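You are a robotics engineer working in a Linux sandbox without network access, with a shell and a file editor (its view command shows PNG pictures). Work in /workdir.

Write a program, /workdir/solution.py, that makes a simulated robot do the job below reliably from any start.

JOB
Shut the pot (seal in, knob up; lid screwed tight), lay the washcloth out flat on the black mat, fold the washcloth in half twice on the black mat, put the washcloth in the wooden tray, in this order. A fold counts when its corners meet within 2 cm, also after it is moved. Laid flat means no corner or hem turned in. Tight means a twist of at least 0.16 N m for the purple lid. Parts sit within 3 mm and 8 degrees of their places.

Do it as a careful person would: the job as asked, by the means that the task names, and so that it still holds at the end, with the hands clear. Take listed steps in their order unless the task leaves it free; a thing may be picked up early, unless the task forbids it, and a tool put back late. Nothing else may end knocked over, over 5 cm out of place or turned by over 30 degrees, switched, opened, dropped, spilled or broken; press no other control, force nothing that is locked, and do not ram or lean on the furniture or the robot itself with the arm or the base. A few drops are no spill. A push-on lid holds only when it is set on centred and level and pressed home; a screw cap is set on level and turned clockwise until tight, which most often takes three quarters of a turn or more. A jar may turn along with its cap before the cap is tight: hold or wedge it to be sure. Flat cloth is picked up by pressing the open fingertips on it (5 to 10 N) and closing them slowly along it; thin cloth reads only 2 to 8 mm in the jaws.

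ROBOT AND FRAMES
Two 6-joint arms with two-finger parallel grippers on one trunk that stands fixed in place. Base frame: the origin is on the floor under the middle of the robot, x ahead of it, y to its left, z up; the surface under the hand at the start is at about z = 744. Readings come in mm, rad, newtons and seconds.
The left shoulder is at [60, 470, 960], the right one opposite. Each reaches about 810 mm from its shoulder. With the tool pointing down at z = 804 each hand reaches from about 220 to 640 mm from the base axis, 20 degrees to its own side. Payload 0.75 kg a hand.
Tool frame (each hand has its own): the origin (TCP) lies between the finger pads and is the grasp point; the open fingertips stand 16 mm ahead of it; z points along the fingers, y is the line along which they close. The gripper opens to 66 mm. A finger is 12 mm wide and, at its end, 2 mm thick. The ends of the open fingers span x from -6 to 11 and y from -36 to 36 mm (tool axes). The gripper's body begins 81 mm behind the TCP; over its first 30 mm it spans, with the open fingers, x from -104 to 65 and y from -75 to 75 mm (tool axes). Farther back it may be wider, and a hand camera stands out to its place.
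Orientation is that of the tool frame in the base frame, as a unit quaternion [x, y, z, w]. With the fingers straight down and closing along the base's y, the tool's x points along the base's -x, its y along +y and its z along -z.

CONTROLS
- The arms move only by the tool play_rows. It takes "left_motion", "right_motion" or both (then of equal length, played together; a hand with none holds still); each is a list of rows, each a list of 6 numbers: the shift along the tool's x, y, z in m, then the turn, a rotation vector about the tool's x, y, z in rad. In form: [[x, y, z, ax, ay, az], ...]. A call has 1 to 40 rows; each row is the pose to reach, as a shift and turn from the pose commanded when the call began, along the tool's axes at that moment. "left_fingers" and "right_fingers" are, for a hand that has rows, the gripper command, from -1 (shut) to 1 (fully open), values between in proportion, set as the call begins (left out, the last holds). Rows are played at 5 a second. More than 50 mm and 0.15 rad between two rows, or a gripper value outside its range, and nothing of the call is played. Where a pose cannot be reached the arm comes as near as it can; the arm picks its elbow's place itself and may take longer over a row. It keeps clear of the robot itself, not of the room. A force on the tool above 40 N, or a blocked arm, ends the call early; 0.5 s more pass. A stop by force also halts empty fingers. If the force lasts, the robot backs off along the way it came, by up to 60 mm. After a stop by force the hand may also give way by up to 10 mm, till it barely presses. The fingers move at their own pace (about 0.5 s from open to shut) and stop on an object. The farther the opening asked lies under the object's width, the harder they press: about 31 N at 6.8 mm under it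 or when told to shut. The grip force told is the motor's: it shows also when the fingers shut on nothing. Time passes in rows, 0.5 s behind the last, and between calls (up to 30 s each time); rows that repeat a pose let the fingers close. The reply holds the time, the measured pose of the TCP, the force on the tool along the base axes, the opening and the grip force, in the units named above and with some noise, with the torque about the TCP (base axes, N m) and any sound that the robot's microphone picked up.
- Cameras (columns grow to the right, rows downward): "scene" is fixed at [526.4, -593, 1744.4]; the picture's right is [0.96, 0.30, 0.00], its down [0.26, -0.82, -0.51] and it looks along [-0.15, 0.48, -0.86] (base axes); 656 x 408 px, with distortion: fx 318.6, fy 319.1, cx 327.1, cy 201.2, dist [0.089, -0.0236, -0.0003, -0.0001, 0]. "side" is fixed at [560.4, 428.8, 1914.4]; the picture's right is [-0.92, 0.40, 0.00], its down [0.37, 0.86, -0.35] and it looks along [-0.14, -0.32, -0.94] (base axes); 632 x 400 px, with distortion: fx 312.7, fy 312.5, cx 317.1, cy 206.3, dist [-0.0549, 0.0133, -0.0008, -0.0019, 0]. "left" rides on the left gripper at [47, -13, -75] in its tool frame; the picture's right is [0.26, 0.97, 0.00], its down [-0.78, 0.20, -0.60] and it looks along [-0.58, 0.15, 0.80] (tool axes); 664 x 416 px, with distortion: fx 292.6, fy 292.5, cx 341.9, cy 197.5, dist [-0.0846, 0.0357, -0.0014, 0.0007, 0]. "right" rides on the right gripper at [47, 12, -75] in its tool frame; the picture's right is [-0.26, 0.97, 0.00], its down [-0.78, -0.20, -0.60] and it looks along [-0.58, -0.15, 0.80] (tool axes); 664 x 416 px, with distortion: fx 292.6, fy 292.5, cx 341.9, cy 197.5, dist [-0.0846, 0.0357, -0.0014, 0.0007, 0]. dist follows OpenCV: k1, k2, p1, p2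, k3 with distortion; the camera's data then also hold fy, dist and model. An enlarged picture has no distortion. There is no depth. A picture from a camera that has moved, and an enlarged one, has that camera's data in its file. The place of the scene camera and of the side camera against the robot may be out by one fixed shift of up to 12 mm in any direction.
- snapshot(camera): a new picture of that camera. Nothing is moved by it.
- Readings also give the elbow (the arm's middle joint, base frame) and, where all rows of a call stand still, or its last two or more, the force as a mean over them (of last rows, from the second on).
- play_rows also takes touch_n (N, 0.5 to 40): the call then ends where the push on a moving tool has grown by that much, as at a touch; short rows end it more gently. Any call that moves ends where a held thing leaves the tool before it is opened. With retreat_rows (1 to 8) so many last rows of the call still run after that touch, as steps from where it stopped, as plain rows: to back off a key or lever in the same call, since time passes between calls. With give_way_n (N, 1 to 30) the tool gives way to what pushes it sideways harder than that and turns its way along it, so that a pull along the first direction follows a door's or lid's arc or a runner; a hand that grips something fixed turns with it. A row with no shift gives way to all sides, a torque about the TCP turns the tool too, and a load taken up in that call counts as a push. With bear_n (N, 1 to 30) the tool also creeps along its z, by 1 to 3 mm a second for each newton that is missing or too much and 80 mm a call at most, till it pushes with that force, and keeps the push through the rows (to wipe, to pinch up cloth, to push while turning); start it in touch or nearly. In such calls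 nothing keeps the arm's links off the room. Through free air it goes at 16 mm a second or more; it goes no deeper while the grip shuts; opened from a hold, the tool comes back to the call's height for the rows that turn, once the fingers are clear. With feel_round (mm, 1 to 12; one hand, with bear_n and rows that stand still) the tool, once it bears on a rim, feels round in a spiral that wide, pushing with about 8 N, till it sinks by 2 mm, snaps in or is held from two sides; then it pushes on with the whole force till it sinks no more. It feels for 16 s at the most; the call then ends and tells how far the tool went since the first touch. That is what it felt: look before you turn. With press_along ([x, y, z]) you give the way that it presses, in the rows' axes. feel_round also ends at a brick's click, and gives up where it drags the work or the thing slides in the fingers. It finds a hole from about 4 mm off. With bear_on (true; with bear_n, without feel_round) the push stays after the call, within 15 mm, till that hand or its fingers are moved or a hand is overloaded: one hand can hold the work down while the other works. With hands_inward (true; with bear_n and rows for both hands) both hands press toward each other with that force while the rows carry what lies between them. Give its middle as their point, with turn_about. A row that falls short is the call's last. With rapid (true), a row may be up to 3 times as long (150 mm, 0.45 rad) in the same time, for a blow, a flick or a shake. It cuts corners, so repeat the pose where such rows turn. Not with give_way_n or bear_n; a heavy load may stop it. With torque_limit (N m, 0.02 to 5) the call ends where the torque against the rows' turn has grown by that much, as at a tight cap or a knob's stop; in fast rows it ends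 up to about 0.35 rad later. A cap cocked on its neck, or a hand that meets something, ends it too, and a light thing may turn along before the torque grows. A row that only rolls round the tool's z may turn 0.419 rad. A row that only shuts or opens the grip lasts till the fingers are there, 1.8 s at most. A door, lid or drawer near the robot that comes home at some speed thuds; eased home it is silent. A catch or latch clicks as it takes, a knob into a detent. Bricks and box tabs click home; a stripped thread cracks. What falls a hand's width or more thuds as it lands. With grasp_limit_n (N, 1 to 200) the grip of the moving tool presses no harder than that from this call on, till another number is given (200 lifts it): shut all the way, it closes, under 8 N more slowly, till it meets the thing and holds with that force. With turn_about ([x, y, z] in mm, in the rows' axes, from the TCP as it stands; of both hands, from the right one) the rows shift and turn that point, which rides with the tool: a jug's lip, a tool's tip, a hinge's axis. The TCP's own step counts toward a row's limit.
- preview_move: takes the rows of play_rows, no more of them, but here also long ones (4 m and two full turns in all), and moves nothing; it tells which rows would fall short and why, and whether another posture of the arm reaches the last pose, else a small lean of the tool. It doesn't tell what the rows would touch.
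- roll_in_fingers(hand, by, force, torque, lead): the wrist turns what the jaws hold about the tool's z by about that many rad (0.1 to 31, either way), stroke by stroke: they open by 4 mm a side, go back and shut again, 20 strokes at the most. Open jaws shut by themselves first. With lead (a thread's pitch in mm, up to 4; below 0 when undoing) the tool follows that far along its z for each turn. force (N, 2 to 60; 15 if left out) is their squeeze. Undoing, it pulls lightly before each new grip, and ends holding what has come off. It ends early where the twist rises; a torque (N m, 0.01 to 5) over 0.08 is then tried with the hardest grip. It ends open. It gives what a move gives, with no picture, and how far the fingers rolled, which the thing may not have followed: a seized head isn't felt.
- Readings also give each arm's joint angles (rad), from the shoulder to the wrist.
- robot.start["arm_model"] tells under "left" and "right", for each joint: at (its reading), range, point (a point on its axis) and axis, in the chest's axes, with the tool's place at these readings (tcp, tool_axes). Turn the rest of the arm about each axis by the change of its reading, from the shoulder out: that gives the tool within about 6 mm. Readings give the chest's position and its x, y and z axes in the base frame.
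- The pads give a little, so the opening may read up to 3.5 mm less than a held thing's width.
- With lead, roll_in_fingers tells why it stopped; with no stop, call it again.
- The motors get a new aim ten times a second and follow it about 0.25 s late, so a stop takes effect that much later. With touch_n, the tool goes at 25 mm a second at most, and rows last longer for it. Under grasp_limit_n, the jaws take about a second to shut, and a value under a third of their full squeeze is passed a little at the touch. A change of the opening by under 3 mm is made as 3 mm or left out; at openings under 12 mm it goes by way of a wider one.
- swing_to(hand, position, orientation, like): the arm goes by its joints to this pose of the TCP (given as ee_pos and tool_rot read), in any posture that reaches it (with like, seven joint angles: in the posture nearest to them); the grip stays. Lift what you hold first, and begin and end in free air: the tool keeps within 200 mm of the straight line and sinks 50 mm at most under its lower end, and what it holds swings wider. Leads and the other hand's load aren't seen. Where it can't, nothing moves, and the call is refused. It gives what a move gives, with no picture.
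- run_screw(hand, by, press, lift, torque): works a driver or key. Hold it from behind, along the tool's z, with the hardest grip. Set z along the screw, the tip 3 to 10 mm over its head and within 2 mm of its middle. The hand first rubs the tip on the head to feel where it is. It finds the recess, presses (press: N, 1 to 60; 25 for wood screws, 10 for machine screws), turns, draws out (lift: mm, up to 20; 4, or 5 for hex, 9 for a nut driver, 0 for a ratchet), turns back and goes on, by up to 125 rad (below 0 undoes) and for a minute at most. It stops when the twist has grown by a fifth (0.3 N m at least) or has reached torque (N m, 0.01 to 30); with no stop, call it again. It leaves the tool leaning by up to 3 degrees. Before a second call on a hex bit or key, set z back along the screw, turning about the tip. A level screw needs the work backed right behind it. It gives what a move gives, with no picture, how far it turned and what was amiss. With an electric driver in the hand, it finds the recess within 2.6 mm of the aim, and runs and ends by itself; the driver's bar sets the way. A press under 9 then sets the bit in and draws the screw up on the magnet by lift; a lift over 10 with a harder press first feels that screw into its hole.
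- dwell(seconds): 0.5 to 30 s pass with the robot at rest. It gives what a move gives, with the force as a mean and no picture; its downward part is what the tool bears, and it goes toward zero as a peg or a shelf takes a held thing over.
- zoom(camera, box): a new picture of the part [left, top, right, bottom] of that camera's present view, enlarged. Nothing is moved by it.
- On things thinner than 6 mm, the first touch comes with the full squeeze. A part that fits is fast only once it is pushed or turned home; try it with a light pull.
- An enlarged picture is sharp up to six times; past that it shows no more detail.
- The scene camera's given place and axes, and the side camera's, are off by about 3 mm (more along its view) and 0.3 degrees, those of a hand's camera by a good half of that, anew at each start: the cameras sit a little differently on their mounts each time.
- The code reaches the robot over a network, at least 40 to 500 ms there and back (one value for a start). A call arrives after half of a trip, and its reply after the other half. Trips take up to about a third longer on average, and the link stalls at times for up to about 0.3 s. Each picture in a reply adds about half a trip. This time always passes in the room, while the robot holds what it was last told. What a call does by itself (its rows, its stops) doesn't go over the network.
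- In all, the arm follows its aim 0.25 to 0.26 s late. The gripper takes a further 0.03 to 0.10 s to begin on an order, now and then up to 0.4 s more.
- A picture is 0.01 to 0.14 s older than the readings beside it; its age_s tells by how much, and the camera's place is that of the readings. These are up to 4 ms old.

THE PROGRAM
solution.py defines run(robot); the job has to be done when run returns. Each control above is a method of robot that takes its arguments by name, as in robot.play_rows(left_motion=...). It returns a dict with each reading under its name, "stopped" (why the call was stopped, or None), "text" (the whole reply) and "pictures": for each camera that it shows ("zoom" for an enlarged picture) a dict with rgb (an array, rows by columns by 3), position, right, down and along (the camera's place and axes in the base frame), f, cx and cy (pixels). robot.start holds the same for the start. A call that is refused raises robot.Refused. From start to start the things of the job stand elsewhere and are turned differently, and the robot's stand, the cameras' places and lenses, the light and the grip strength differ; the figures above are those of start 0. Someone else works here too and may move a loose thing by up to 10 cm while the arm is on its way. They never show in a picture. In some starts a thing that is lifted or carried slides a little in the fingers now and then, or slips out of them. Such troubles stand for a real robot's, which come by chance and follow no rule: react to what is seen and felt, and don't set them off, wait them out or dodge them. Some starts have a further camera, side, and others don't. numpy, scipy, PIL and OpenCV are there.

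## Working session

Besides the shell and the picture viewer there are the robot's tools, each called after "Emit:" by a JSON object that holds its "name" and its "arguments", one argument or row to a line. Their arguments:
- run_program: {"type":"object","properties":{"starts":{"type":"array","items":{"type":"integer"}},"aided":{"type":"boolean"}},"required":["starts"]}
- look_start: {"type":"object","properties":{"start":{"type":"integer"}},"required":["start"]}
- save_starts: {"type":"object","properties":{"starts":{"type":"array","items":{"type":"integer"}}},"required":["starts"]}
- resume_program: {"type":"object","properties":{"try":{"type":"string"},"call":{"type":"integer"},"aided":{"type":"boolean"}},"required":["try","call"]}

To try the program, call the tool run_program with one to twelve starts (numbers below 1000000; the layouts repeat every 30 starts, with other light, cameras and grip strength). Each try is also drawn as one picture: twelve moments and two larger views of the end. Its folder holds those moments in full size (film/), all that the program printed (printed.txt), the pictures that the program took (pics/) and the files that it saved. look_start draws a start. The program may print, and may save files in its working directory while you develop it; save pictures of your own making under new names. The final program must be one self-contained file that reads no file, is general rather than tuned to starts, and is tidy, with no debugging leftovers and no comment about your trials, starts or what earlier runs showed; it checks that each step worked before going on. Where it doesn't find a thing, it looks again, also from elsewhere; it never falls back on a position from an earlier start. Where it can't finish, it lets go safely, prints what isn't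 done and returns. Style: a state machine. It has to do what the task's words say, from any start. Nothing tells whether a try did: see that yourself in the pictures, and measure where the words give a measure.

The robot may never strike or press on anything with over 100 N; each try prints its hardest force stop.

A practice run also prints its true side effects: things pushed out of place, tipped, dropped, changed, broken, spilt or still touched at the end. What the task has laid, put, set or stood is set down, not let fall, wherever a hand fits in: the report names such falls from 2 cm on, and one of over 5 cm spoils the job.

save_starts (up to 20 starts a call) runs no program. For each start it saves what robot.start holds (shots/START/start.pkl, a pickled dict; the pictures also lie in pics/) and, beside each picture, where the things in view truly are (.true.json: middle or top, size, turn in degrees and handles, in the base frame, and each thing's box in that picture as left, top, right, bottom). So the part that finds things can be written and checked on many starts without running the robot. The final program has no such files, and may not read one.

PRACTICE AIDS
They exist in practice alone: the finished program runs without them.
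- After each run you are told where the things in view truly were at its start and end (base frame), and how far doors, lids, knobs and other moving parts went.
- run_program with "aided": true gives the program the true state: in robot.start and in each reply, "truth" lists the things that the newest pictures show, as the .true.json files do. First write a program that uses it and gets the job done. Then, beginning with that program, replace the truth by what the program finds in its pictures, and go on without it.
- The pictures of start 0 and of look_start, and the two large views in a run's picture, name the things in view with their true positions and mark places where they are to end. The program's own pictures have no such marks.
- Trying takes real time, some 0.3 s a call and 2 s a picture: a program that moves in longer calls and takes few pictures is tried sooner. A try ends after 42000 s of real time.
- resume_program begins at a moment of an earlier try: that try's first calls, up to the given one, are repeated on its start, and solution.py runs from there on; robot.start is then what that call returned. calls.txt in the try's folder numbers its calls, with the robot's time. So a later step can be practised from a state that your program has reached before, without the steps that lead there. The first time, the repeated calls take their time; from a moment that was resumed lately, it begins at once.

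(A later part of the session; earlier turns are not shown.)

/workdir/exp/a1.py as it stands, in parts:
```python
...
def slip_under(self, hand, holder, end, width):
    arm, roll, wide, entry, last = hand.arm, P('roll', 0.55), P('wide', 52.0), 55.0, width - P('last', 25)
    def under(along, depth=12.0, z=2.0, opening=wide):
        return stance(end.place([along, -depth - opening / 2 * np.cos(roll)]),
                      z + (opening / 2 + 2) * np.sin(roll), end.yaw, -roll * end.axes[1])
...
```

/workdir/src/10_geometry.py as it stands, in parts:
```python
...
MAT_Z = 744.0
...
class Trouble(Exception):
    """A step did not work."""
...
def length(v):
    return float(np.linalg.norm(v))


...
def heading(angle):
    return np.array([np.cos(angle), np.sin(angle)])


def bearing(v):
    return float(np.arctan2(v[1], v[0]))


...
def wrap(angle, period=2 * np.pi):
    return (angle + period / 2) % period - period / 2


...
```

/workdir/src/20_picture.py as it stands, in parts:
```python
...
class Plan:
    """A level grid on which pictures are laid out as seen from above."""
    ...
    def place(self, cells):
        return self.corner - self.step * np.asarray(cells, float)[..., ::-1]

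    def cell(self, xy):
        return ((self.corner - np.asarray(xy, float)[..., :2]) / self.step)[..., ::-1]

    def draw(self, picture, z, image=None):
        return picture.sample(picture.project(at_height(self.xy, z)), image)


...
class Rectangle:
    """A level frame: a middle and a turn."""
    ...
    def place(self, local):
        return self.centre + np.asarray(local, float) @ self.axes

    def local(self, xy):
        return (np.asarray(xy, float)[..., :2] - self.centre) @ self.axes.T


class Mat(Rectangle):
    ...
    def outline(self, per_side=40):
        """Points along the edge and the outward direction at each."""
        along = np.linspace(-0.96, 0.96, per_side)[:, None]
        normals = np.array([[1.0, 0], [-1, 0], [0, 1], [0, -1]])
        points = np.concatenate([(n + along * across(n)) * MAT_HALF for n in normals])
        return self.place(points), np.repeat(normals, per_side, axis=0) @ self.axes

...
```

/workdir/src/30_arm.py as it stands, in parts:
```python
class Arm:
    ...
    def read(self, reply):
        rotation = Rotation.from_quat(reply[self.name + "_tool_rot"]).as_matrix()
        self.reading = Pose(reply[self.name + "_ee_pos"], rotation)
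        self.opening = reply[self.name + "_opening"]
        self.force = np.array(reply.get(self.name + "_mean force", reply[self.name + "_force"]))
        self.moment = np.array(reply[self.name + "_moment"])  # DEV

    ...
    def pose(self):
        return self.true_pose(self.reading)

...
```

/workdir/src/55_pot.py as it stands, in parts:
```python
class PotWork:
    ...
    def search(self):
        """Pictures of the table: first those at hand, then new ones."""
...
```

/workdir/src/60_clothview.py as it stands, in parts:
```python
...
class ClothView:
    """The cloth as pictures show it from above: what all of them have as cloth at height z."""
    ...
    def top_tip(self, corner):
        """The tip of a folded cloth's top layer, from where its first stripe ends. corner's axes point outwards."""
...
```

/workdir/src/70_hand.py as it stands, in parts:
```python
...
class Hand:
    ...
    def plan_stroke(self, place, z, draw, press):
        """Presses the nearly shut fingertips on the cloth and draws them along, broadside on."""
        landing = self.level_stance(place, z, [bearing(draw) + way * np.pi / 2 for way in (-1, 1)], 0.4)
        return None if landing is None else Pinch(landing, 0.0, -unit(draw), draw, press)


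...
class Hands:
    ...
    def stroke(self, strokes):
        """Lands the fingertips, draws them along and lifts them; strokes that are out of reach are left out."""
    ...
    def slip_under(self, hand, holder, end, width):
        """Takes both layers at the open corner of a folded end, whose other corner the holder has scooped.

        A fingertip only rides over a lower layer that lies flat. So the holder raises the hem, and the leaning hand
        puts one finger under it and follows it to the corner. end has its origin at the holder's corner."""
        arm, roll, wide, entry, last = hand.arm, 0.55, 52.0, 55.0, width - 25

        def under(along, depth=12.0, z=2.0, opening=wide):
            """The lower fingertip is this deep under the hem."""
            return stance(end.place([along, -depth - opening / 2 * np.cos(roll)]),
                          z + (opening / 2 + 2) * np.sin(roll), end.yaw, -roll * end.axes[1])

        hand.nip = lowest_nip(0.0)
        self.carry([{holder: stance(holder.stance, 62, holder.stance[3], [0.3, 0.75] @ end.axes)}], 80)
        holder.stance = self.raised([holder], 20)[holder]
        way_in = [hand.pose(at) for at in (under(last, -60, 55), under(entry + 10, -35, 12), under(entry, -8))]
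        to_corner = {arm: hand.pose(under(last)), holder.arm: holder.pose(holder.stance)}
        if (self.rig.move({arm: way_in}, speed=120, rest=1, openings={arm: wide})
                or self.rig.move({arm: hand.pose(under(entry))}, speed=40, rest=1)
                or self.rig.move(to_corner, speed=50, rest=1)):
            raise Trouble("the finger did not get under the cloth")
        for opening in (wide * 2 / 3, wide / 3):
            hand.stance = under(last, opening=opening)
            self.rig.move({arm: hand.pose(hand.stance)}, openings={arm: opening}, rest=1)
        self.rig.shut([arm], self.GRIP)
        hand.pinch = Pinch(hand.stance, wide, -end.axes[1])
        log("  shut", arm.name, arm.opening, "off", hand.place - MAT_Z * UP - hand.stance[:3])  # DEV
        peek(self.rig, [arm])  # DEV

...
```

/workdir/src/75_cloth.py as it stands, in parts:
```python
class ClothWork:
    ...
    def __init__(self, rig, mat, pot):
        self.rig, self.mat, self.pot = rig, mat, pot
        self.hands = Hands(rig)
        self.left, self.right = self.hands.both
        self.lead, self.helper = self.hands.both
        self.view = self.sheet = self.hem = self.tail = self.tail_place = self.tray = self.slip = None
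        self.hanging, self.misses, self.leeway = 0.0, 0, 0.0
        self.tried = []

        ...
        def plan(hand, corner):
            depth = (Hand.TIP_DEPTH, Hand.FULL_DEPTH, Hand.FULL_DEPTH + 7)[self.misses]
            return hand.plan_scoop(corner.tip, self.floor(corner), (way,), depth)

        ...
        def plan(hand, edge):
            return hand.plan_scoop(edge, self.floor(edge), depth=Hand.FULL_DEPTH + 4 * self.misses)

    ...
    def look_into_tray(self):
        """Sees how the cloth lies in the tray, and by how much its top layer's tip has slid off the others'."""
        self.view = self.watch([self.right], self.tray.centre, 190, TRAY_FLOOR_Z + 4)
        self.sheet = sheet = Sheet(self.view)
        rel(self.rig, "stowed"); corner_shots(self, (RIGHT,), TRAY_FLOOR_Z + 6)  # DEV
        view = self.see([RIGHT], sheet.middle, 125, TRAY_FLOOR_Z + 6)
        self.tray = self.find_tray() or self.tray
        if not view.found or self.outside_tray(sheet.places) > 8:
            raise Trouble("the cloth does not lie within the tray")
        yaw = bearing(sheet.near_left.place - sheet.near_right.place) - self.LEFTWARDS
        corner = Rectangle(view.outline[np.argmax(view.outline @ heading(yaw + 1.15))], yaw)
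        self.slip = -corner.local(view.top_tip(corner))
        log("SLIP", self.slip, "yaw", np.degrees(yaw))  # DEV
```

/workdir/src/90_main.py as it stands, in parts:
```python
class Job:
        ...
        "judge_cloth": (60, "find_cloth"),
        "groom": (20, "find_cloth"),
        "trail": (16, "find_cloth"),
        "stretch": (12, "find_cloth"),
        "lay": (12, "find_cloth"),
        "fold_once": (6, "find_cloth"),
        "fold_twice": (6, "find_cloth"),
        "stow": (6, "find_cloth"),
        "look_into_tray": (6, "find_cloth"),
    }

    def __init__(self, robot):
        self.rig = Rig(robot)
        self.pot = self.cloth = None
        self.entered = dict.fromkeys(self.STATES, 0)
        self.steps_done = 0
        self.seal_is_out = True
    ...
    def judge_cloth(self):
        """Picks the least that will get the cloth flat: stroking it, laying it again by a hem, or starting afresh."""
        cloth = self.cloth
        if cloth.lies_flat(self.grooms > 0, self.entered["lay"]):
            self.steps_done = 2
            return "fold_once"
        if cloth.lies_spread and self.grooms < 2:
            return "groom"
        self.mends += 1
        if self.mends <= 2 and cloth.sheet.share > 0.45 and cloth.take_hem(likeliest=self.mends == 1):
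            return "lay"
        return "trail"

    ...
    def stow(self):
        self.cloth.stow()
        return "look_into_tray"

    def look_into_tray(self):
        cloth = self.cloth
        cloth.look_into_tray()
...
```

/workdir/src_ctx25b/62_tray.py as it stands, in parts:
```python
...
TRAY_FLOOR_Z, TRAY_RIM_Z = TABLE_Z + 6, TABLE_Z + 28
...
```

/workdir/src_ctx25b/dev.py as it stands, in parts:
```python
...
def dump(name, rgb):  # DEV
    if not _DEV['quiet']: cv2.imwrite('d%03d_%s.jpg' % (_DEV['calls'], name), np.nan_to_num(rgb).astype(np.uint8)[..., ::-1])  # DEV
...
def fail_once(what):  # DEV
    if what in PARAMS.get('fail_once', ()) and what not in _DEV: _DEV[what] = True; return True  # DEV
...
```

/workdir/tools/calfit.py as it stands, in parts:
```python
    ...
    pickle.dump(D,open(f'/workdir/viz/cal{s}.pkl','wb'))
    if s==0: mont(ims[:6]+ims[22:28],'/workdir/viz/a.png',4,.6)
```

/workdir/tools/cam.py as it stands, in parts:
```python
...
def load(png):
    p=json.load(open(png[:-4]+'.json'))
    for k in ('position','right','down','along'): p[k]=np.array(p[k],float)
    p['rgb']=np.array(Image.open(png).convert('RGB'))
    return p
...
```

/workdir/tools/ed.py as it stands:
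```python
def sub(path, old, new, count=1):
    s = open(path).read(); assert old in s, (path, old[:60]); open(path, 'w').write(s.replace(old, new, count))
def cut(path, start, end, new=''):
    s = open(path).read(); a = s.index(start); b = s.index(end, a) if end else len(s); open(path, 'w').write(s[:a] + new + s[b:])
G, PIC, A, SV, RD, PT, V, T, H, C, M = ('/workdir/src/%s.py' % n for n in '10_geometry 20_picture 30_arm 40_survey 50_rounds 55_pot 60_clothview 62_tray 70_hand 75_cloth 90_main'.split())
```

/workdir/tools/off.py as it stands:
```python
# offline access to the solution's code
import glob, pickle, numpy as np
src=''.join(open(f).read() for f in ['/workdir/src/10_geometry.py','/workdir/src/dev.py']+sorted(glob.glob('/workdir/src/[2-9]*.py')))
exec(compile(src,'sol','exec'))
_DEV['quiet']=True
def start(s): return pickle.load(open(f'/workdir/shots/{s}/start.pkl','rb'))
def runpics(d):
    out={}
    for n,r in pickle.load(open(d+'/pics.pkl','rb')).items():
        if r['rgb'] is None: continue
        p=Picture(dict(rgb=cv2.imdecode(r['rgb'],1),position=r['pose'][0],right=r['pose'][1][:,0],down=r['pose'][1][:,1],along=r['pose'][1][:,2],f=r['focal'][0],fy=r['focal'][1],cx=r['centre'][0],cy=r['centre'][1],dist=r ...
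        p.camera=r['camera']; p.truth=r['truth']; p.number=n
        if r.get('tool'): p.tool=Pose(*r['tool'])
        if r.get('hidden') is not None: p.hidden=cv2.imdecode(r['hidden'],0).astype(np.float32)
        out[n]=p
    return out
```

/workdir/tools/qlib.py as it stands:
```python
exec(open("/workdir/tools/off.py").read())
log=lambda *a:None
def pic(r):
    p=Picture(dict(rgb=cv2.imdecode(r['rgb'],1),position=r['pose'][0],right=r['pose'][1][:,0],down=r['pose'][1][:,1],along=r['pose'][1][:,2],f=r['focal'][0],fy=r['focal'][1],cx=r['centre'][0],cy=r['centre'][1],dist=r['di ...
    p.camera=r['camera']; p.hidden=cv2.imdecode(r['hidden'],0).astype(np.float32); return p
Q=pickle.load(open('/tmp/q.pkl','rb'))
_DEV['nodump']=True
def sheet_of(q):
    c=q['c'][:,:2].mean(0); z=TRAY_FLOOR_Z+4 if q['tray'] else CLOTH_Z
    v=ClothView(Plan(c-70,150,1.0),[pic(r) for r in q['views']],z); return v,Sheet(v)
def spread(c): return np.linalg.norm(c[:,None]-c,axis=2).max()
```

```bash
cd /workdir && python3 - <<'EOF'
import pickle,glob,json,os
P=pickle.load(open('runs/224_start156/pics.pkl','rb'))
print(len(P),[(n,P[n]['camera']) for n in sorted(P)[-10:]])
fs=sorted(glob.glob('runs/224_start156/pics/*.png')); print(len(fs),[os.path.basename(f) for f in fs[:8]],[os.path.basename(f) for f in fs[-10:]])
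print(open(fs[-4][:-3]+'json').read())
print({k:v for k,v in P[sorted(P)[-4]].items() if k not in('hidden','truth')})
EOF
tail -14 runs/224_start156/calls.txt | cut -c1-150; for d in runs/22[014]_*; do echo -n "$(ls $d/pics | wc -l) "; done
```

```text
111 [(326, 'scene'), (328, 'scene'), (330, 'scene'), (335, 'right'), (336, 'scene'), (337, 'scene'), (338, 'right'), (339, 'right'), (340, 'scene'), (342, 'right')]
115 ['000_left.png', '000_right.png', '000_scene.png', '000_side.png', '002_left.png', '003_right.png', '006_left.png', '007_right.png'] ['371_scene.png', '373_scene.png', '375_zoom.png', '380_zoom.png', '381_zoom.png', '382_zoom.png', '383_zoom.png', '384_zoom.png', '385_scene.png', '387_right.png']
{"position": [176.8, -447.1, 1276.5], "right": [0.0445, 0.9973, 0.0592], "down": [0.7252, -0.073, 0.6847], "along": [0.6871, 0.0125, -0.7265], "f": 1937.0, "cx": 251.1, "cy": 570.5, "age_s": 0.04}
{'pose': (array([ 170.78624986, -449.45346286, 1283.34527753]), array([[ 0.02403847,  0.73948319,  0.67269898],
       [ 0.99219325, -0.10078286,  0.07537903],
       [ 0.12349239,  0.6653826 , -0.73618149]])), 'focal': array([1937., 1937.]), 'centre': array([251.1, 570.5]), 'distortion': array([0., 0., 0., 0., 0.]), 'size': array([664, 415]), 'table_colour': array([0.31043005, 0.01541233, 5.1158495 ], dtype=float32), 'reading': (array([ 234.35174259, -445.73828906, 1207.79970585]), array([[-0.97031838, -0.21119892,  0.11769631],
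       [-0.2061968 ,  0.97713181,  0.05369537],
       [-0.12622209,  0.02782355, -0.99162746]])), 'tool': (array([ 227.73586059, -441.95867087, 1213.55798809]), array([[-0.96867501, -0.23201363,  0.0883529 ],
       [-0.22096775,  0.9680096 ,  0.1196767 ],
       [-0.11317629,  0.0963992 , -0.98890439]])), 'camera': 'right', 'rgb': None}
330 596.9 s zoom
331 598.3 s play_rows
332 599.2 s play_rows
333 600.6 s play_rows
334 604.3 s play_rows
335 604.6 s zoom
336 605.0 s zoom
337 605.4 s zoom
338 605.8 s zoom
339 606.2 s zoom
340 606.6 s snapshot
341 608.3 s play_rows
342 608.5 s snapshot
343 611.4 s play_rows
264 242 198 330 186 210 176 176 216 218 170 338 200 362 302 918 228 254 230 398 536 204 652 446 202 362 446 230 566 262 550 196 68 266 204 220 
```

```bash
cd /workdir && cat > tools/tdata.py <<'EOF'
# collects the close views of the cloth in the tray -> viz/t.pkl
import re,sys,os,glob,pickle,cv2,numpy as np
out=pickle.load(open('viz/t.pkl','rb')) if os.path.exists('viz/t.pkl') else {}
for d in sorted(sum((glob.glob('/workdir/runs/%s_*'%a) for a in sys.argv[1:]),[])):
    L=open(d+'/log.txt').read().split('\n')
    P=pickle.load(open(d+'/pics.pkl','rb')); fs=sorted((f for f in glob.glob(d+'/pics/*.png') if '/000_' not in f),key=lambda f:int(os.path.basename(f).split('_')[0]))
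    if len(fs)!=len(P): print('skip',d,len(fs),len(P)); continue
    F=dict(zip(sorted(P),fs))
    for m in L:
        if 'REL stowed' not in m or 'ALL' not in m: continue
        n=int(m.split()[0][1:])
        g=lambda p:np.array(eval(re.search(' '+p+r' (\S+)',m)[1]),float)
        BR,BL=g('BR'),g('BL')
        get=lambda k:dict({a:b for a,b in P[k].items() if a!='truth'},rgb=cv2.imencode('.jpg',cv2.imread(F[k])[...,::-1],[1,95])[1])
        out[d.split('/')[-1].replace('start','')+'@%d'%n]=dict(views=[get(n-2),get(n-1)],close=[get(n+1),get(n+2)],tray=True,c=np.array([BR,BR+g('TR-BR'),BL+g('TL-BL'),BL]))
pickle.dump(out,open('viz/t.pkl','wb')); print(len(out))
EOF
python3 tools/tdata.py 220 221 224; sed -i "s#/tmp/q.pkl#/workdir/viz/t.pkl#" tools/qlib.py
cat > tools/tview.py <<'EOF'
exec(open('/workdir/tools/qlib.py').read())
import sys
ims=[]
for k,q in sorted(Q.items(),key=lambda kv:-spread(kv[1]['c']))[int(sys.argv[1]):int(sys.argv[2])]:
    p=pic(q['close'][0]); c=q['c']+[0,0,MAT_Z]; plan=Plan(c[:,:2].mean(0)-8,36,0.3); z=TRAY_FLOOR_Z+4
    im=np.ascontiguousarray(np.nan_to_num(plan.draw(p,z,p.rgb.astype(np.float32))).astype(np.uint8))
    for x,col in zip(c,((255,0,0),(255,0,255),(0,160,0),(0,0,255))):
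        x=p.pose.p+(x-p.pose.p)*(z-p.pose.p[2])/(x[2]-p.pose.p[2]); cv2.circle(im,plan.cell(x[:2]).astype(int).tolist(),3,col,1)
    cv2.putText(im,'%s %.0f'%(k,spread(q['c'])),(2,12),0,.42,(0,0,0)); ims.append(im)
while len(ims)%6: ims.append(ims[0]*0)
cv2.imwrite('/workdir/viz/a.png',np.vstack([np.hstack(ims[i:i+6]) for i in range(0,len(ims),6)])[...,::-1])
EOF
python3 tools/tview.py 0 24
```

```text
41Traceback (most recent call last):
  File "/workdir/tools/tview.py", line 5, in <module>
    p=pic(q['close'][0]); c=q['c']+[0,0,MAT_Z]; plan=Plan(c[:,:2].mean(0)-8,36,0.3); z=TRAY_FLOOR_Z+4
  File "<string>", line 5, in pic
cv2.error: OpenCV(4.12.0) /io/opencv/modules/imgcodecs/src/loadsave.cpp:1266: error: (-215:Assertion failed) !buf.empty() in function 'imdecode_'
```

View /workdir/viz/a.png

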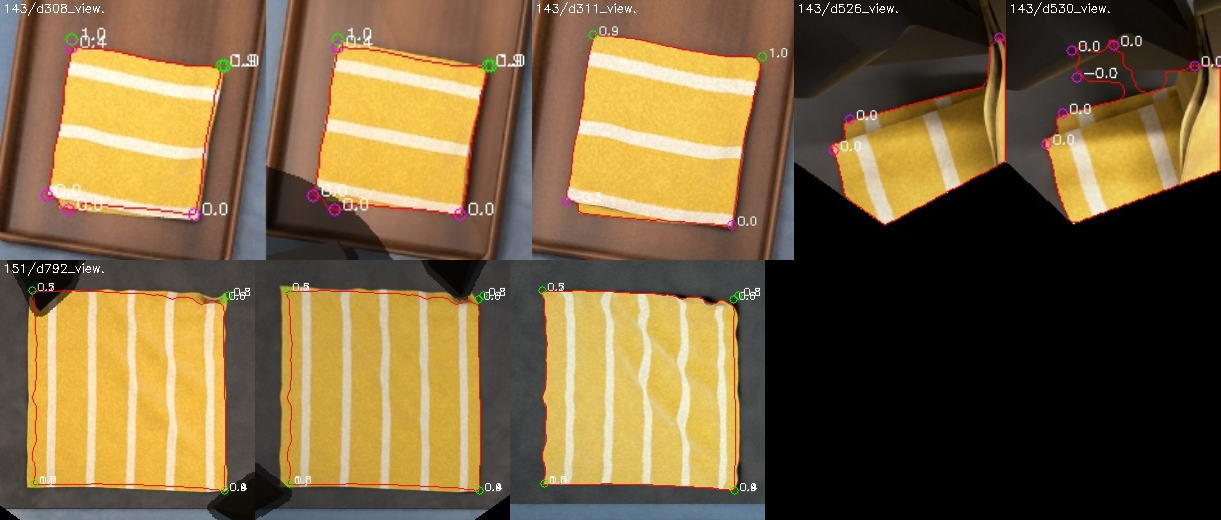

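```bash
cd /workdir && sed -i "s#p.hidden=cv2.imdecode(r\['hidden'\],0).astype(np.float32); return p#p.hidden=np.zeros(p.rgb.shape[:2],np.float32) if r['hidden'] is None else cv2.imdecode(r['hidden'],0).astype(np.float32); return p#" tools/qlib.py; python3 tools/tview.py 0 24
```

```text
(no output)
```

View /workdir/viz/a.png

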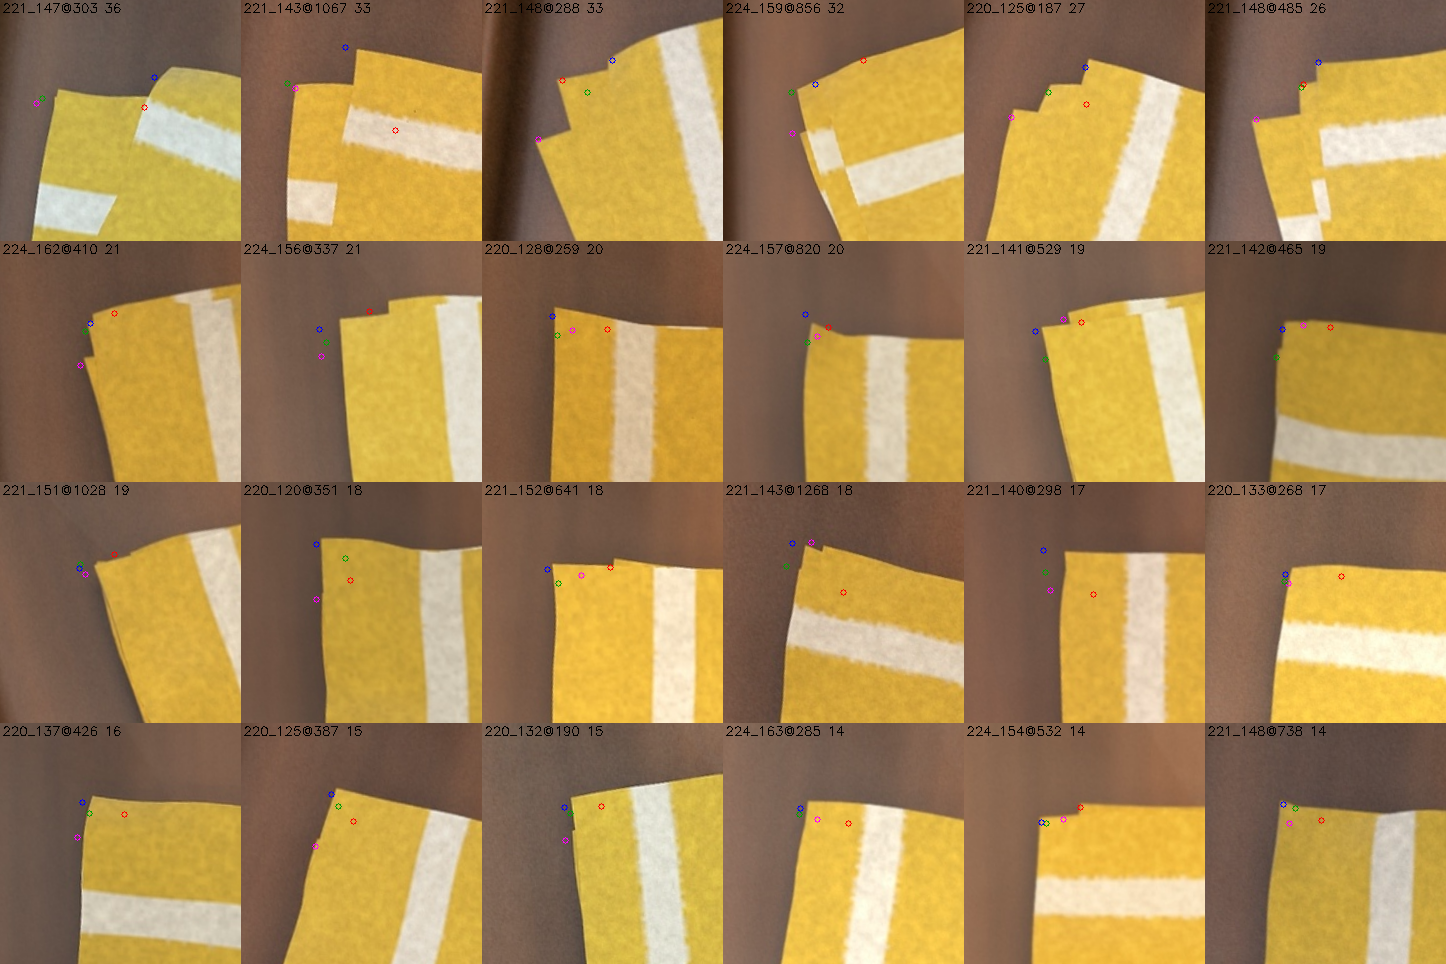

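```bash
cd /workdir && cat > tools/st10.py <<'EOF'
import glob,re,sys,numpy as np
np.set_printoptions(precision=1,suppress=True,linewidth=200)
rot=lambda t:np.array([[np.cos(t),np.sin(t),0],[-np.sin(t),np.cos(t),0],[0,0,1]])
def parse(l): return {k:np.array(eval(x)) for k,x in re.findall(r'(TR-BR|TL-BL|BL-BR) (\[[^]]*\])',l)}
rows=[]; K=('fold2','pulled','clamped','in tray','stowed')
for r in sys.argv[1:]:
  for f in sorted(glob.glob('runs/%s_*/log.txt'%r)):
    c={}
    for l in open(f):
        for k in K:
            if 'REL '+k in l: c[k]=parse(l); ALL=l.split('ALL')[-1].split()[0]
        if 'shut right' in l: o=float(l.split()[4])
        if 'SLIP' in l and o>2.3 and all('BL-BR' in c.get(k,{}) for k in K):
            yaw=np.radians(float(l.split()[-1])); R=[rot(.25)]*3+[rot(yaw)]*2
            v=np.array([[a@c[k][p] for p in ('BL-BR','TL-BL','TR-BR')] for a,k in zip(R,K)]); rows.append(v)
            print(f[5:-8].replace('start',''),'o',o,'B',' | '.join('%3.0f,%3.0f'%tuple(x[0,:2]) for x in v),'z%2.0f'%v[-1,0,2],' T-B %3.0f,%3.0f'%tuple(v[-1,1,:2]),' t %3.0f,%3.0f'%tuple(v[-1,2,:2]),ALL)
rows=np.array(rows)
for i,k in enumerate(K): print(k.ljust(8),*[(n,rows[:,i,j].mean(0),rows[:,i,j].std(0)) for j,n in enumerate(('B','T-B','t'))])
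EOF
python3 tools/st10.py 220 221 224 | sed 's/array//g'
```

```text
220_120 o 3.8 B  -1,  3 |  -4, 10 |  -3, 12 |   5,  8 |   5,  7 z11  T-B   4, -5  t  -7, 10 18.5
220_123 o 4.2 B   3,  4 |  -3, 15 |  -3, 13 |  -1,  7 |  -0,  7 z 7  T-B   2, -2  t  -6, 11 12.2
220_124 o 4.1 B  -3,  1 |  -6, 11 |  -7, 10 |  -4,  8 |  -4,  8 z 6  T-B  -1,  1  t  -3,  3 10.8
220_125 o 3.8 B   5, -4 |   1,  6 |   1, 10 |   3,  5 |   3,  6 z 6  T-B  -1, -1  t -11,  9 14.9
220_126 o 4.2 B   8, -3 |   4,  9 |   4, 13 |   5,  7 |   5,  7 z 8  T-B  -0,  3  t  -4,  2 11.9
220_128 o 4.9 B   3, -4 |  -1, 11 |  -3, 14 |  -4, 12 |  -5, 13 z15  T-B  -0,  1  t  -2, 10 20.2
220_129 o 3.6 B   7, -7 |   4,  5 |   3,  8 |   2,  6 |   2,  7 z 5  T-B   1,  1  t  -1,  9 9.5
220_132 o 4.5 B   0,  4 |  -4, 14 |  -4, 18 |  -2, 10 |  -2, 10 z 5  T-B  -0, -1  t  -9, 12 14.9
220_133 o 2.8 B  -3, 12 |  -5, 23 |  -6, 23 |  -3, 17 |  -2, 16 z 3  T-B  -1,  1  t  -3, 16 17.1
220_134 o 4.4 B   5,  3 |   0, 12 |  -1, 13 |   1,  7 |   1,  7 z 6  T-B  -2,  1  t   1,  6 9.3
220_135 o 4.5 B   4,  3 |   0, 13 |  -0, 15 |   4,  7 |   4,  6 z 8  T-B   0,  2  t   1,  4 10.8
220_137 o 3.8 B  -1, -1 |  -1,  5 |  -1,  8 |  -2, 10 |  -2, 11 z 8  T-B   0, -1  t  -8, 13 15.7
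221_140 o 2.7 B  10,  0 |   9, 12 |   8, 16 |   9, 14 |   9, 13 z 7  T-B  -3,  1  t   1, 13 17.3
221_141 o 5.0 B  -7,  8 | -10, 22 | -10, 21 |  -8, 13 |  -7, 13 z13  T-B  -2,  0  t   1,  5 19.3
221_142 o 5.6 B  -6,  8 | -11, 20 | -11, 20 |  -6, 14 |  -6, 13 z 8  T-B  -5,  3  t  -0,  8 19.0
221_143 o 7.3 B   4,  8 |   1, 19 |   1, 19 |   6,  4 |   7,  4 z 4  T-B   2,  2  t   1,  5 10.9
221_143 o 4.9 B  15, 12 |  13, 23 |  12, 25 |   7, 13 |   7, 13 z10  T-B  -4,  4  t  11, 10 18.0
221_144 o 4.1 B   5, -4 |   4,  8 |   4, 11 |   4,  5 |   5,  5 z 9  T-B   0, -1  t  -5,  9 12.1
221_145 o 4.3 B   1,  4 |  -2, 14 |  -2, 15 |   2,  8 |   3,  6 z 9  T-B   0,  1  t  -5,  6 11.0
221_146 o 4.2 B   6,  5 |   5, 15 |   4, 15 |   7,  4 |   7,  5 z10  T-B  -2,  0  t   1,  3 13.1
221_147 o 4.4 B   1, -3 |  -2,  8 |  -2, 10 |   2,  6 |   2,  6 z 5  T-B   1,  3  t  -5, 11 12.7
221_148 o 4.4 B   5, -8 |  -3,  6 |  -4, 10 |  -2,  8 |  -2,  8 z11  T-B   3, -1  t  -3,  9 13.6
221_149 o 4.6 B   7, -3 |   3,  9 |   3, 13 |   2,  8 |   3,  8 z 8  T-B  -2, -1  t  -4,  9 11.7
221_151 o 3.7 B  -3,  1 | -10, 13 | -10, 16 |  -9, 12 |  -9, 11 z12  T-B   2, -1  t  -8, 10 18.8
221_152 o 5.5 B  -3, 16 |  -8, 25 |  -8, 26 |  -6, 17 |  -5, 17 z 6  T-B   0, -1  t  -2,  9 18.5
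224_153 o 4.3 B   9, -2 |   6,  6 |   7,  4 |   5,  3 |   5,  4 z 4  T-B  -2,  0  t  -6,  8 12.7
224_154 o 4.9 B  -1,  4 |  -4, 16 |  -4, 16 |  -7, 11 |  -7, 11 z 5  T-B   1, -1  t  -4,  5 14.0
224_155 o 4.1 B   6, -5 |   1, 10 |   1, 12 |   5,  9 |   5,  9 z 3  T-B  -2, -0  t  -6, 11 12.7
224_156 o 3.2 B  -9, 10 | -12, 21 | -13, 26 |  -8, 14 |  -8, 14 z 5  T-B  -3, -2  t -14, 15 20.6
224_157 o 3.8 B  -5, -6 |  -7,  5 |  -8,  6 |  -6,  4 |  -6,  3 z19  T-B   1,  3  t  -3,  3 20.1
224_158 o 4.5 B   0,  5 |  -4, 18 |  -5, 19 |  -1, 10 |  -1, 11 z 3  T-B  -1, -2  t  -3,  4 11.4
224_159 o 2.8 B   5, -2 |   3, 11 |   3, 14 |  -2, 16 |  -3, 16 z 2  T-B   2,  8  t -16, 27 31.6
224_160 o 5.8 B  -2, 14 |  -6, 25 |  -4, 24 |   0, 11 |   0, 11 z 5  T-B   1, -2  t  -2,  4 12.1
224_162 o 4.2 B   0,  5 |  -2, 15 |  -2, 17 |  -5,  7 |  -5,  7 z 6  T-B  -1,  2  t -16, 12 20.7
224_163 o 4.0 B  -3, 13 |  -6, 24 |  -5, 25 |  -1, 13 |  -1, 13 z 6  T-B  -0,  1  t  -1,  9 14.4
224_164 o 4.5 B   7,  1 |   3, 14 |   4, 16 |   5,  6 |   5,  7 z 1  T-B  -2,  3  t  -4,  7 10.4
fold2    ('B', ([2. , 2.6, 7.6]), ([5.2, 6.2, 3.8])) ('T-B', ([-2.4,  3.1, -4.4]), ([2.5, 3.1, 4. ])) ('t', ([-4.4,  7.7,  2.7]), ([5.6, 5. , 2.7]))
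pulled   ('B', ([-1.5, 13.8,  6.8]), ([5.7, 6.1, 4. ])) ('T-B', ([-1.1,  0.4, -5.1]), ([2.5, 3.7, 4.1])) ('t', ([-5.7, 12.5,  1.6]), ([5.5, 4.8, 2.2]))
clamped  ('B', ([-1.7, 15.4,  5.8]), ([5.6, 5.6, 4. ])) ('T-B', ([-1.2,  0.1, -4.8]), ([2.3, 3.3, 4.1])) ('t', ([-5.9, 13.4,  1. ]), ([5.5, 5. , 1.6]))
in tray  ('B', ([-0.1,  9.2,  7.2]), ([4.8, 3.8, 3.7])) ('T-B', ([-0.2,  0.4, -4.9]), ([1.8, 2.4, 3.9])) ('t', ([-4.1,  8.6,  2.1]), ([5.1, 4.7, 1.8]))
stowed   ('B', ([0.1, 9.2, 7.2]), ([4.9, 3.7, 3.7])) ('T-B', ([-0.4,  0.5, -4.9]), ([1.9, 2.3, 3.8])) ('t', ([-4.1,  8.7,  2.1]), ([5.1, 4.6, 1.8]))
```

```bash
cd /workdir && cat >> tools/st10.py <<'EOF'
def ALLs(dB=(0,0),dT=(0,0),dt=(0,0),zc=99,noise=0):
    v=np.repeat(rows[:,-1],200,0); n=noise*np.random.randn(len(v),1)
    B=v[:,0]+np.r_[dB,0]*(1+n); T=v[:,0]+v[:,1]+np.r_[dT,0]*(1+n); t=v[:,2]+np.r_[dt,0]; B[:,2]=np.minimum(B[:,2],zc)
    c=np.stack([0*B,B,T,t],1)+np.random.randn(len(v),4,3)*[1,1,.5]; d=np.linalg.norm(c[:,:,None]-c[:,None],axis=3).max((1,2)); return 'mean %.1f  >18 %.2f  >20 %.2f'%(d.mean(),(d>18).mean(),(d>20).mean())
print('now',ALLs()); print('dy',ALLs(dT=(0,1),dt=(4,-2))); print('stroke',ALLs((0,-5),(0,-4),(0,-2),noise=.4)); print('z',ALLs(zc=8))
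print('dy+stroke',ALLs((0,-5),(0,-3),(4,-4),noise=.4)); print('dy+lean',ALLs((0,-2.5),(0,-1),(4,-3),noise=.4)); print('all',ALLs((0,-5),(0,-3),(4,-4),8,noise=.4))
EOF
python3 tools/st10.py 220 221 224 | tail -7
```

```text
now mean 15.3  >18 0.28  >20 0.13
dy mean 14.6  >18 0.25  >20 0.10
stroke mean 13.6  >18 0.16  >20 0.08
z mean 14.7  >18 0.18  >20 0.08
dy+stroke mean 12.6  >18 0.11  >20 0.05
dy+lean mean 13.3  >18 0.15  >20 0.06
all mean 11.9  >18 0.05  >20 0.03
```

```bash
cd /workdir && cat > tools/tslip.py <<'EOF'
exec(open('/workdir/tools/qlib.py').read())
np.set_printoptions(precision=0)
F=lambda v:','.join('%3.0f'%x for x in v)
for k,q in sorted(Q.items(),key=lambda kv:-spread(kv[1]['c'])):
    v,sheet=sheet_of(q)
    view=ClothView(Plan(sheet.middle,125,1.0),[pic(q['close'][1])],TRAY_FLOOR_Z+6)
    yaw=bearing(sheet.near_left.place-sheet.near_right.place)-np.pi/2
    corner=Rectangle(view.outline[np.argmax(view.outline@heading(yaw+1.15))],yaw)
    top=view.top_tip(corner); slip=-corner.local(top)
    near=view.outline[np.linalg.norm(view.outline-sheet.far_left.place,axis=1)<36]
    tips=[near[np.argmax(near@heading(yaw+s))] for s in (0.35,np.pi/2-0.35)]
    far=wrap(bearing(sheet.far_left.place-sheet.far_right.place)-yaw-np.pi/2); left=wrap(bearing(sheet.far_left.place-sheet.near_left.place)-yaw)
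    c=(q['c'][:,:2]-q['c'][3,:2])@corner.axes.T
    print(k.ljust(13),'ALL %2.0f'%spread(q['c']),'slip',F(slip),'| true',F(c[np.argmax(c@heading(1.15))]),'BR',F(c[0]),'z %2d'%q['c'][3,2],'| tips %2.0f'%spread(np.array(tips+[top])),'sides',F(sheet.sides-148),'far %3.0f left %3.0f'%(np.degrees(far),np.degrees(left)))
EOF
python3 tools/tslip.py
```

```text
221_147@303   ALL 36 slip -21, 32 | true -14, 33 BR  -9,  2 z  3 | tips 40 sides  -7,-16,-13, 20 far  -3 left   1
221_143@1067  ALL 33 slip -16, 21 | true  -9, 18 BR -19,-13 z 14 | tips 26 sides   7, -1, -4, 18 far  -4 left   2
221_148@288   ALL 33 slip -20, 24 | true -15, 29 BR   0, 16 z  5 | tips 31 sides   4,  3,-15, 11 far  -7 left   0
224_159@856   ALL 32 slip   8,  5 | true   2,  8 BR   3,-16 z  7 | tips  9 sides  -2,-15, -8,  4 far  -2 left   1
220_125@187   ALL 27 slip -23, 18 | true -18, 19 BR  -8, -1 z  8 | tips 30 sides   9, -1, -3, 20 far  -4 left   4
221_148@485   ALL 26 slip -14, 21 | true  -9, 23 BR   3,  9 z 18 | tips 28 sides  -2, -1,-11, 13 far  -3 left   4
224_162@410   ALL 21 slip  -1,  8 | true  -1,  2 BR   5, -7 z  9 | tips  8 sides   0,  2, -5,  2 far  -2 left   1
224_156@337   ALL 21 slip  -6,  9 | true   0,  0 BR   8,-14 z  8 | tips 10 sides   1, -1, -3,  1 far  -1 left   3
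220_128@259   ALL 20 slip   3, -2 | true  -0,  1 BR   5,-13 z 19 | tips  6 sides   3, -4,  1, -5 far  -1 left   0
224_157@820   ALL 20 slip   1, -5 | true   1,  3 BR   6, -3 z 22 | tips  7 sides  -4, -6, -1, -2 far   1 left   0
221_141@529   ALL 19 slip  -4,  9 | true   0,  0 BR   7,-13 z 16 | tips 10 sides   4, -4, -0, -2 far  -2 left   1
221_142@465   ALL 19 slip  12, -1 | true  -5,  3 BR   6,-13 z 11 | tips 14 sides   5,  2,  6,  5 far   0 left  -1
221_151@1028  ALL 19 slip  -0,  8 | true   2, -1 BR   9,-11 z 15 | tips  8 sides  -2, -6,  1, -5 far   2 left   3
220_120@351   ALL 18 slip   5,  8 | true   0,  0 BR  -4, -7 z 16 | tips  9 sides   8, -1, -5, -1 far  -5 left  -1
221_152@641   ALL 18 slip  -1, 11 | true   0,  0 BR   5,-17 z 12 | tips 11 sides   2,  2, -1,  2 far  -1 left   2
221_143@1268  ALL 18 slip  -6,  2 | true  -4,  4 BR  -7,-13 z 19 | tips  6 sides  -0, -4, -3,  1 far  -1 left   2
221_140@298   ALL 17 slip  -1, -2 | true   0,  0 BR  -9,-13 z 10 | tips  5 sides   8, -1,  3,  1 far  -2 left  -1
220_133@268   ALL 17 slip  -7, -1 | true  -1,  1 BR   2,-16 z  6 | tips  7 sides   2, -1, -4,  5 far  -2 left  -0
220_137@426   ALL 16 slip   5,  1 | true   0,  0 BR   2,-11 z 11 | tips  8 sides   2, -2,  2,  2 far   0 left   1
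220_125@387   ALL 15 slip  -1,  9 | true   0,  0 BR  -3, -6 z  9 | tips  9 sides   6,  4, -2, -0 far  -3 left  -3
220_132@190   ALL 15 slip  -1, -2 | true   0,  0 BR   2,-10 z  9 | tips  4 sides  -1,  0,  4,  4 far   2 left   0
224_163@285   ALL 14 slip  -2, -4 | true  -0,  1 BR   1,-13 z  9 | tips  6 sides   1,  3,  1,  3 far  -0 left  -0
224_154@532   ALL 14 slip  -4, -1 | true   0,  0 BR   7,-11 z  8 | tips 15 sides   1,  1,  0,  1 far  -0 left   2
221_148@738   ALL 14 slip  -1,  9 | true   3, -1 BR   2, -8 z 14 | tips  9 sides  -1,  4,  4,  2 far   2 left   1
221_146@336   ALL 13 slip  -0, -2 | true   0,  0 BR  -7, -5 z 13 | tips  4 sides   8, -2, -2,  0 far  -4 left  -2
221_147@587   ALL 13 slip  -8,  1 | true   1,  3 BR  -2, -6 z  8 | tips  8 sides   1, -9, -6, -8 far  -3 left  -1
224_153@294   ALL 13 slip  -7, -0 | true   0,  0 BR  -5, -3 z  7 | tips  7 sides  10, -1, -9, -3 far  -7 left  -6
224_155@648   ALL 13 slip   5, -1 | true   0,  0 BR  -5, -9 z  6 | tips  9 sides   6, -0, -3, -1 far  -3 left  -3
220_123@277   ALL 12 slip  -5, -1 | true  -6,  4 BR   0, -7 z 10 | tips  5 sides   3, -4,  0, -3 far  -1 left  -1
224_160@277   ALL 12 slip  -6,  1 | true   0,  0 BR  -0,-11 z  8 | tips  6 sides   2,  1, -4,  3 far  -2 left  -1
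221_144@326   ALL 12 slip  -2, -1 | true   0,  0 BR  -5, -5 z 12 | tips  4 sides   5,  0,  1,  2 far  -2 left  -2
220_126@204   ALL 12 slip  -3, -2 | true  -0,  3 BR  -5, -7 z 12 | tips  6 sides   7, -5, -0,-11 far  -3 left  -3
221_149@287   ALL 12 slip   1, -3 | true   0,  0 BR  -3, -8 z 11 | tips  5 sides   6,  1,  4,  2 far  -1 left  -1
224_158@376   ALL 11 slip   5, -0 | true   0,  0 BR   1,-11 z  6 | tips  9 sides   2, -2, -1,  1 far  -1 left  -1
221_145@392   ALL 11 slip  -2,  7 | true   0,  1 BR  -3, -6 z 12 | tips  7 sides   5,-11,  1, -3 far  -2 left  -1
221_143@309   ALL 11 slip  -7,  1 | true   2,  2 BR  -7, -5 z  7 | tips  7 sides   7,  2, -5, -0 far  -4 left  -4
220_124@237   ALL 11 slip   7, -0 | true  -1,  1 BR   4, -8 z  9 | tips  8 sides   2,  2,  3, -4 far   0 left  -1
220_135@187   ALL 11 slip   0, 10 | true   0,  2 BR  -4, -6 z 11 | tips 11 sides   5, -1,  1,  3 far  -1 left  -1
224_164@316   ALL 10 slip  -2,  1 | true  -2,  3 BR  -5, -7 z  4 | tips 14 sides   6, -2,  0, -1 far  -2 left  -0
220_129@200   ALL 10 slip  -7,  0 | true   1,  1 BR  -2, -7 z  8 | tips  9 sides   3, -1,  2, -3 far  -0 left  -1
220_134@269   ALL  9 slip   8,  1 | true  -2,  1 BR  -1, -7 z  9 | tips 11 sides  -2, -5, -1, -3 far   1 left  -0
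```

```bash
cd /workdir && cp -r src src_ctx26a && PYTHONPATH=tools python3 - <<'EOF'
from ed import *
sub(H,'''        A fingertip only rides over a lower layer that lies flat. So the holder raises the hem, and the leaning hand
        puts one finger under it and follows it to the corner. end has its origin at the holder's corner."""''',
'''        A fingertip only rides over a lower layer that lies flat. So the holder raises the hem, and the leaning hand
        puts one finger under it and follows it to the corner. While the fingers shut, that one backs off and draws
        the lower layer out again. end has its origin at the holder's corner."""''')
sub(H,"def under(along, depth=12.0, z=2.0, opening=wide):","def under(along, depth=19.0, z=2.0, opening=wide):")
sub(H,'''        for opening in (wide * 2 / 3, wide / 3):
            hand.stance = under(last, opening=opening)''','''        for depth, opening in ((14, wide * 2 / 3), (9, wide / 3)):
            hand.stance = under(last, depth, opening=opening)''')
sub(C,'''        corner = Rectangle(view.outline[np.argmax(view.outline @ heading(yaw + 1.15))], yaw)
        self.slip = -corner.local(view.top_tip(corner))
        log("SLIP", self.slip, "yaw", np.degrees(yaw))  # DEV
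''','''        self.tips = Rectangle(view.outline[np.argmax(view.outline @ heading(yaw + 1.15))], yaw)
        slip = self.tips.centre - view.top_tip(self.tips)
        log("SLIP", self.tips.axes @ slip, "yaw", np.degrees(yaw))  # DEV
        if fail_once("stow"): raise Trouble("test")  # DEV
        if not self.lies_quartered or length(slip) > self.FOLD_TOLERANCE + self.leeway:
            raise Trouble("the folds have come apart")

    def pat(self):
        """Presses the tips down and strokes the upper layers back, since scooping has drawn the lowest one in."""
        hand, corner = self.right, Rectangle(self.sheet.far_left.place, self.tips.yaw)
        self.hands.stroke({hand: hand.plan_stroke(corner.place([-17, -16]), 7.0, -8 * corner.axes[1], 3.0)})
''')
sub(C,'''"""Sees how the cloth lies in the tray, and by how much its top layer's tip has slid off the others'."""''','''"""Checks that the cloth lies in the tray, and that its top layer's tip has not slid off the others'."""''')
sub(C,"self.tray = self.slip = None","self.tray = self.tips = None")
sub(M,'''        cloth = self.cloth
        cloth.look_into_tray()
        if fail_once("stow"): raise Trouble("test")  # DEV
        if not cloth.lies_quartered or length(cloth.slip) > cloth.FOLD_TOLERANCE + cloth.leeway:
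            raise Trouble("the folds have come apart")
        self.steps_done = 4
        return None
''','''        self.cloth.pat()
        self.cloth.look_into_tray()
        self.steps_done = 4
        return None
''')
sub(M,'''        self.cloth.stow()
        return "look_into_tray"

    def look_into_tray(self):''','''        self.cloth.stow()
        self.cloth.look_into_tray()
        return "pat"

    def pat(self):''')
sub(M,'"look_into_tray": (6, "find_cloth"),','"pat": (6, "find_cloth"),')
EOF
./mk 'skip_pot=1,peek=1,checkpoints=1,keep=0,halt_time=1300' && echo ok
```

```text
ok
```

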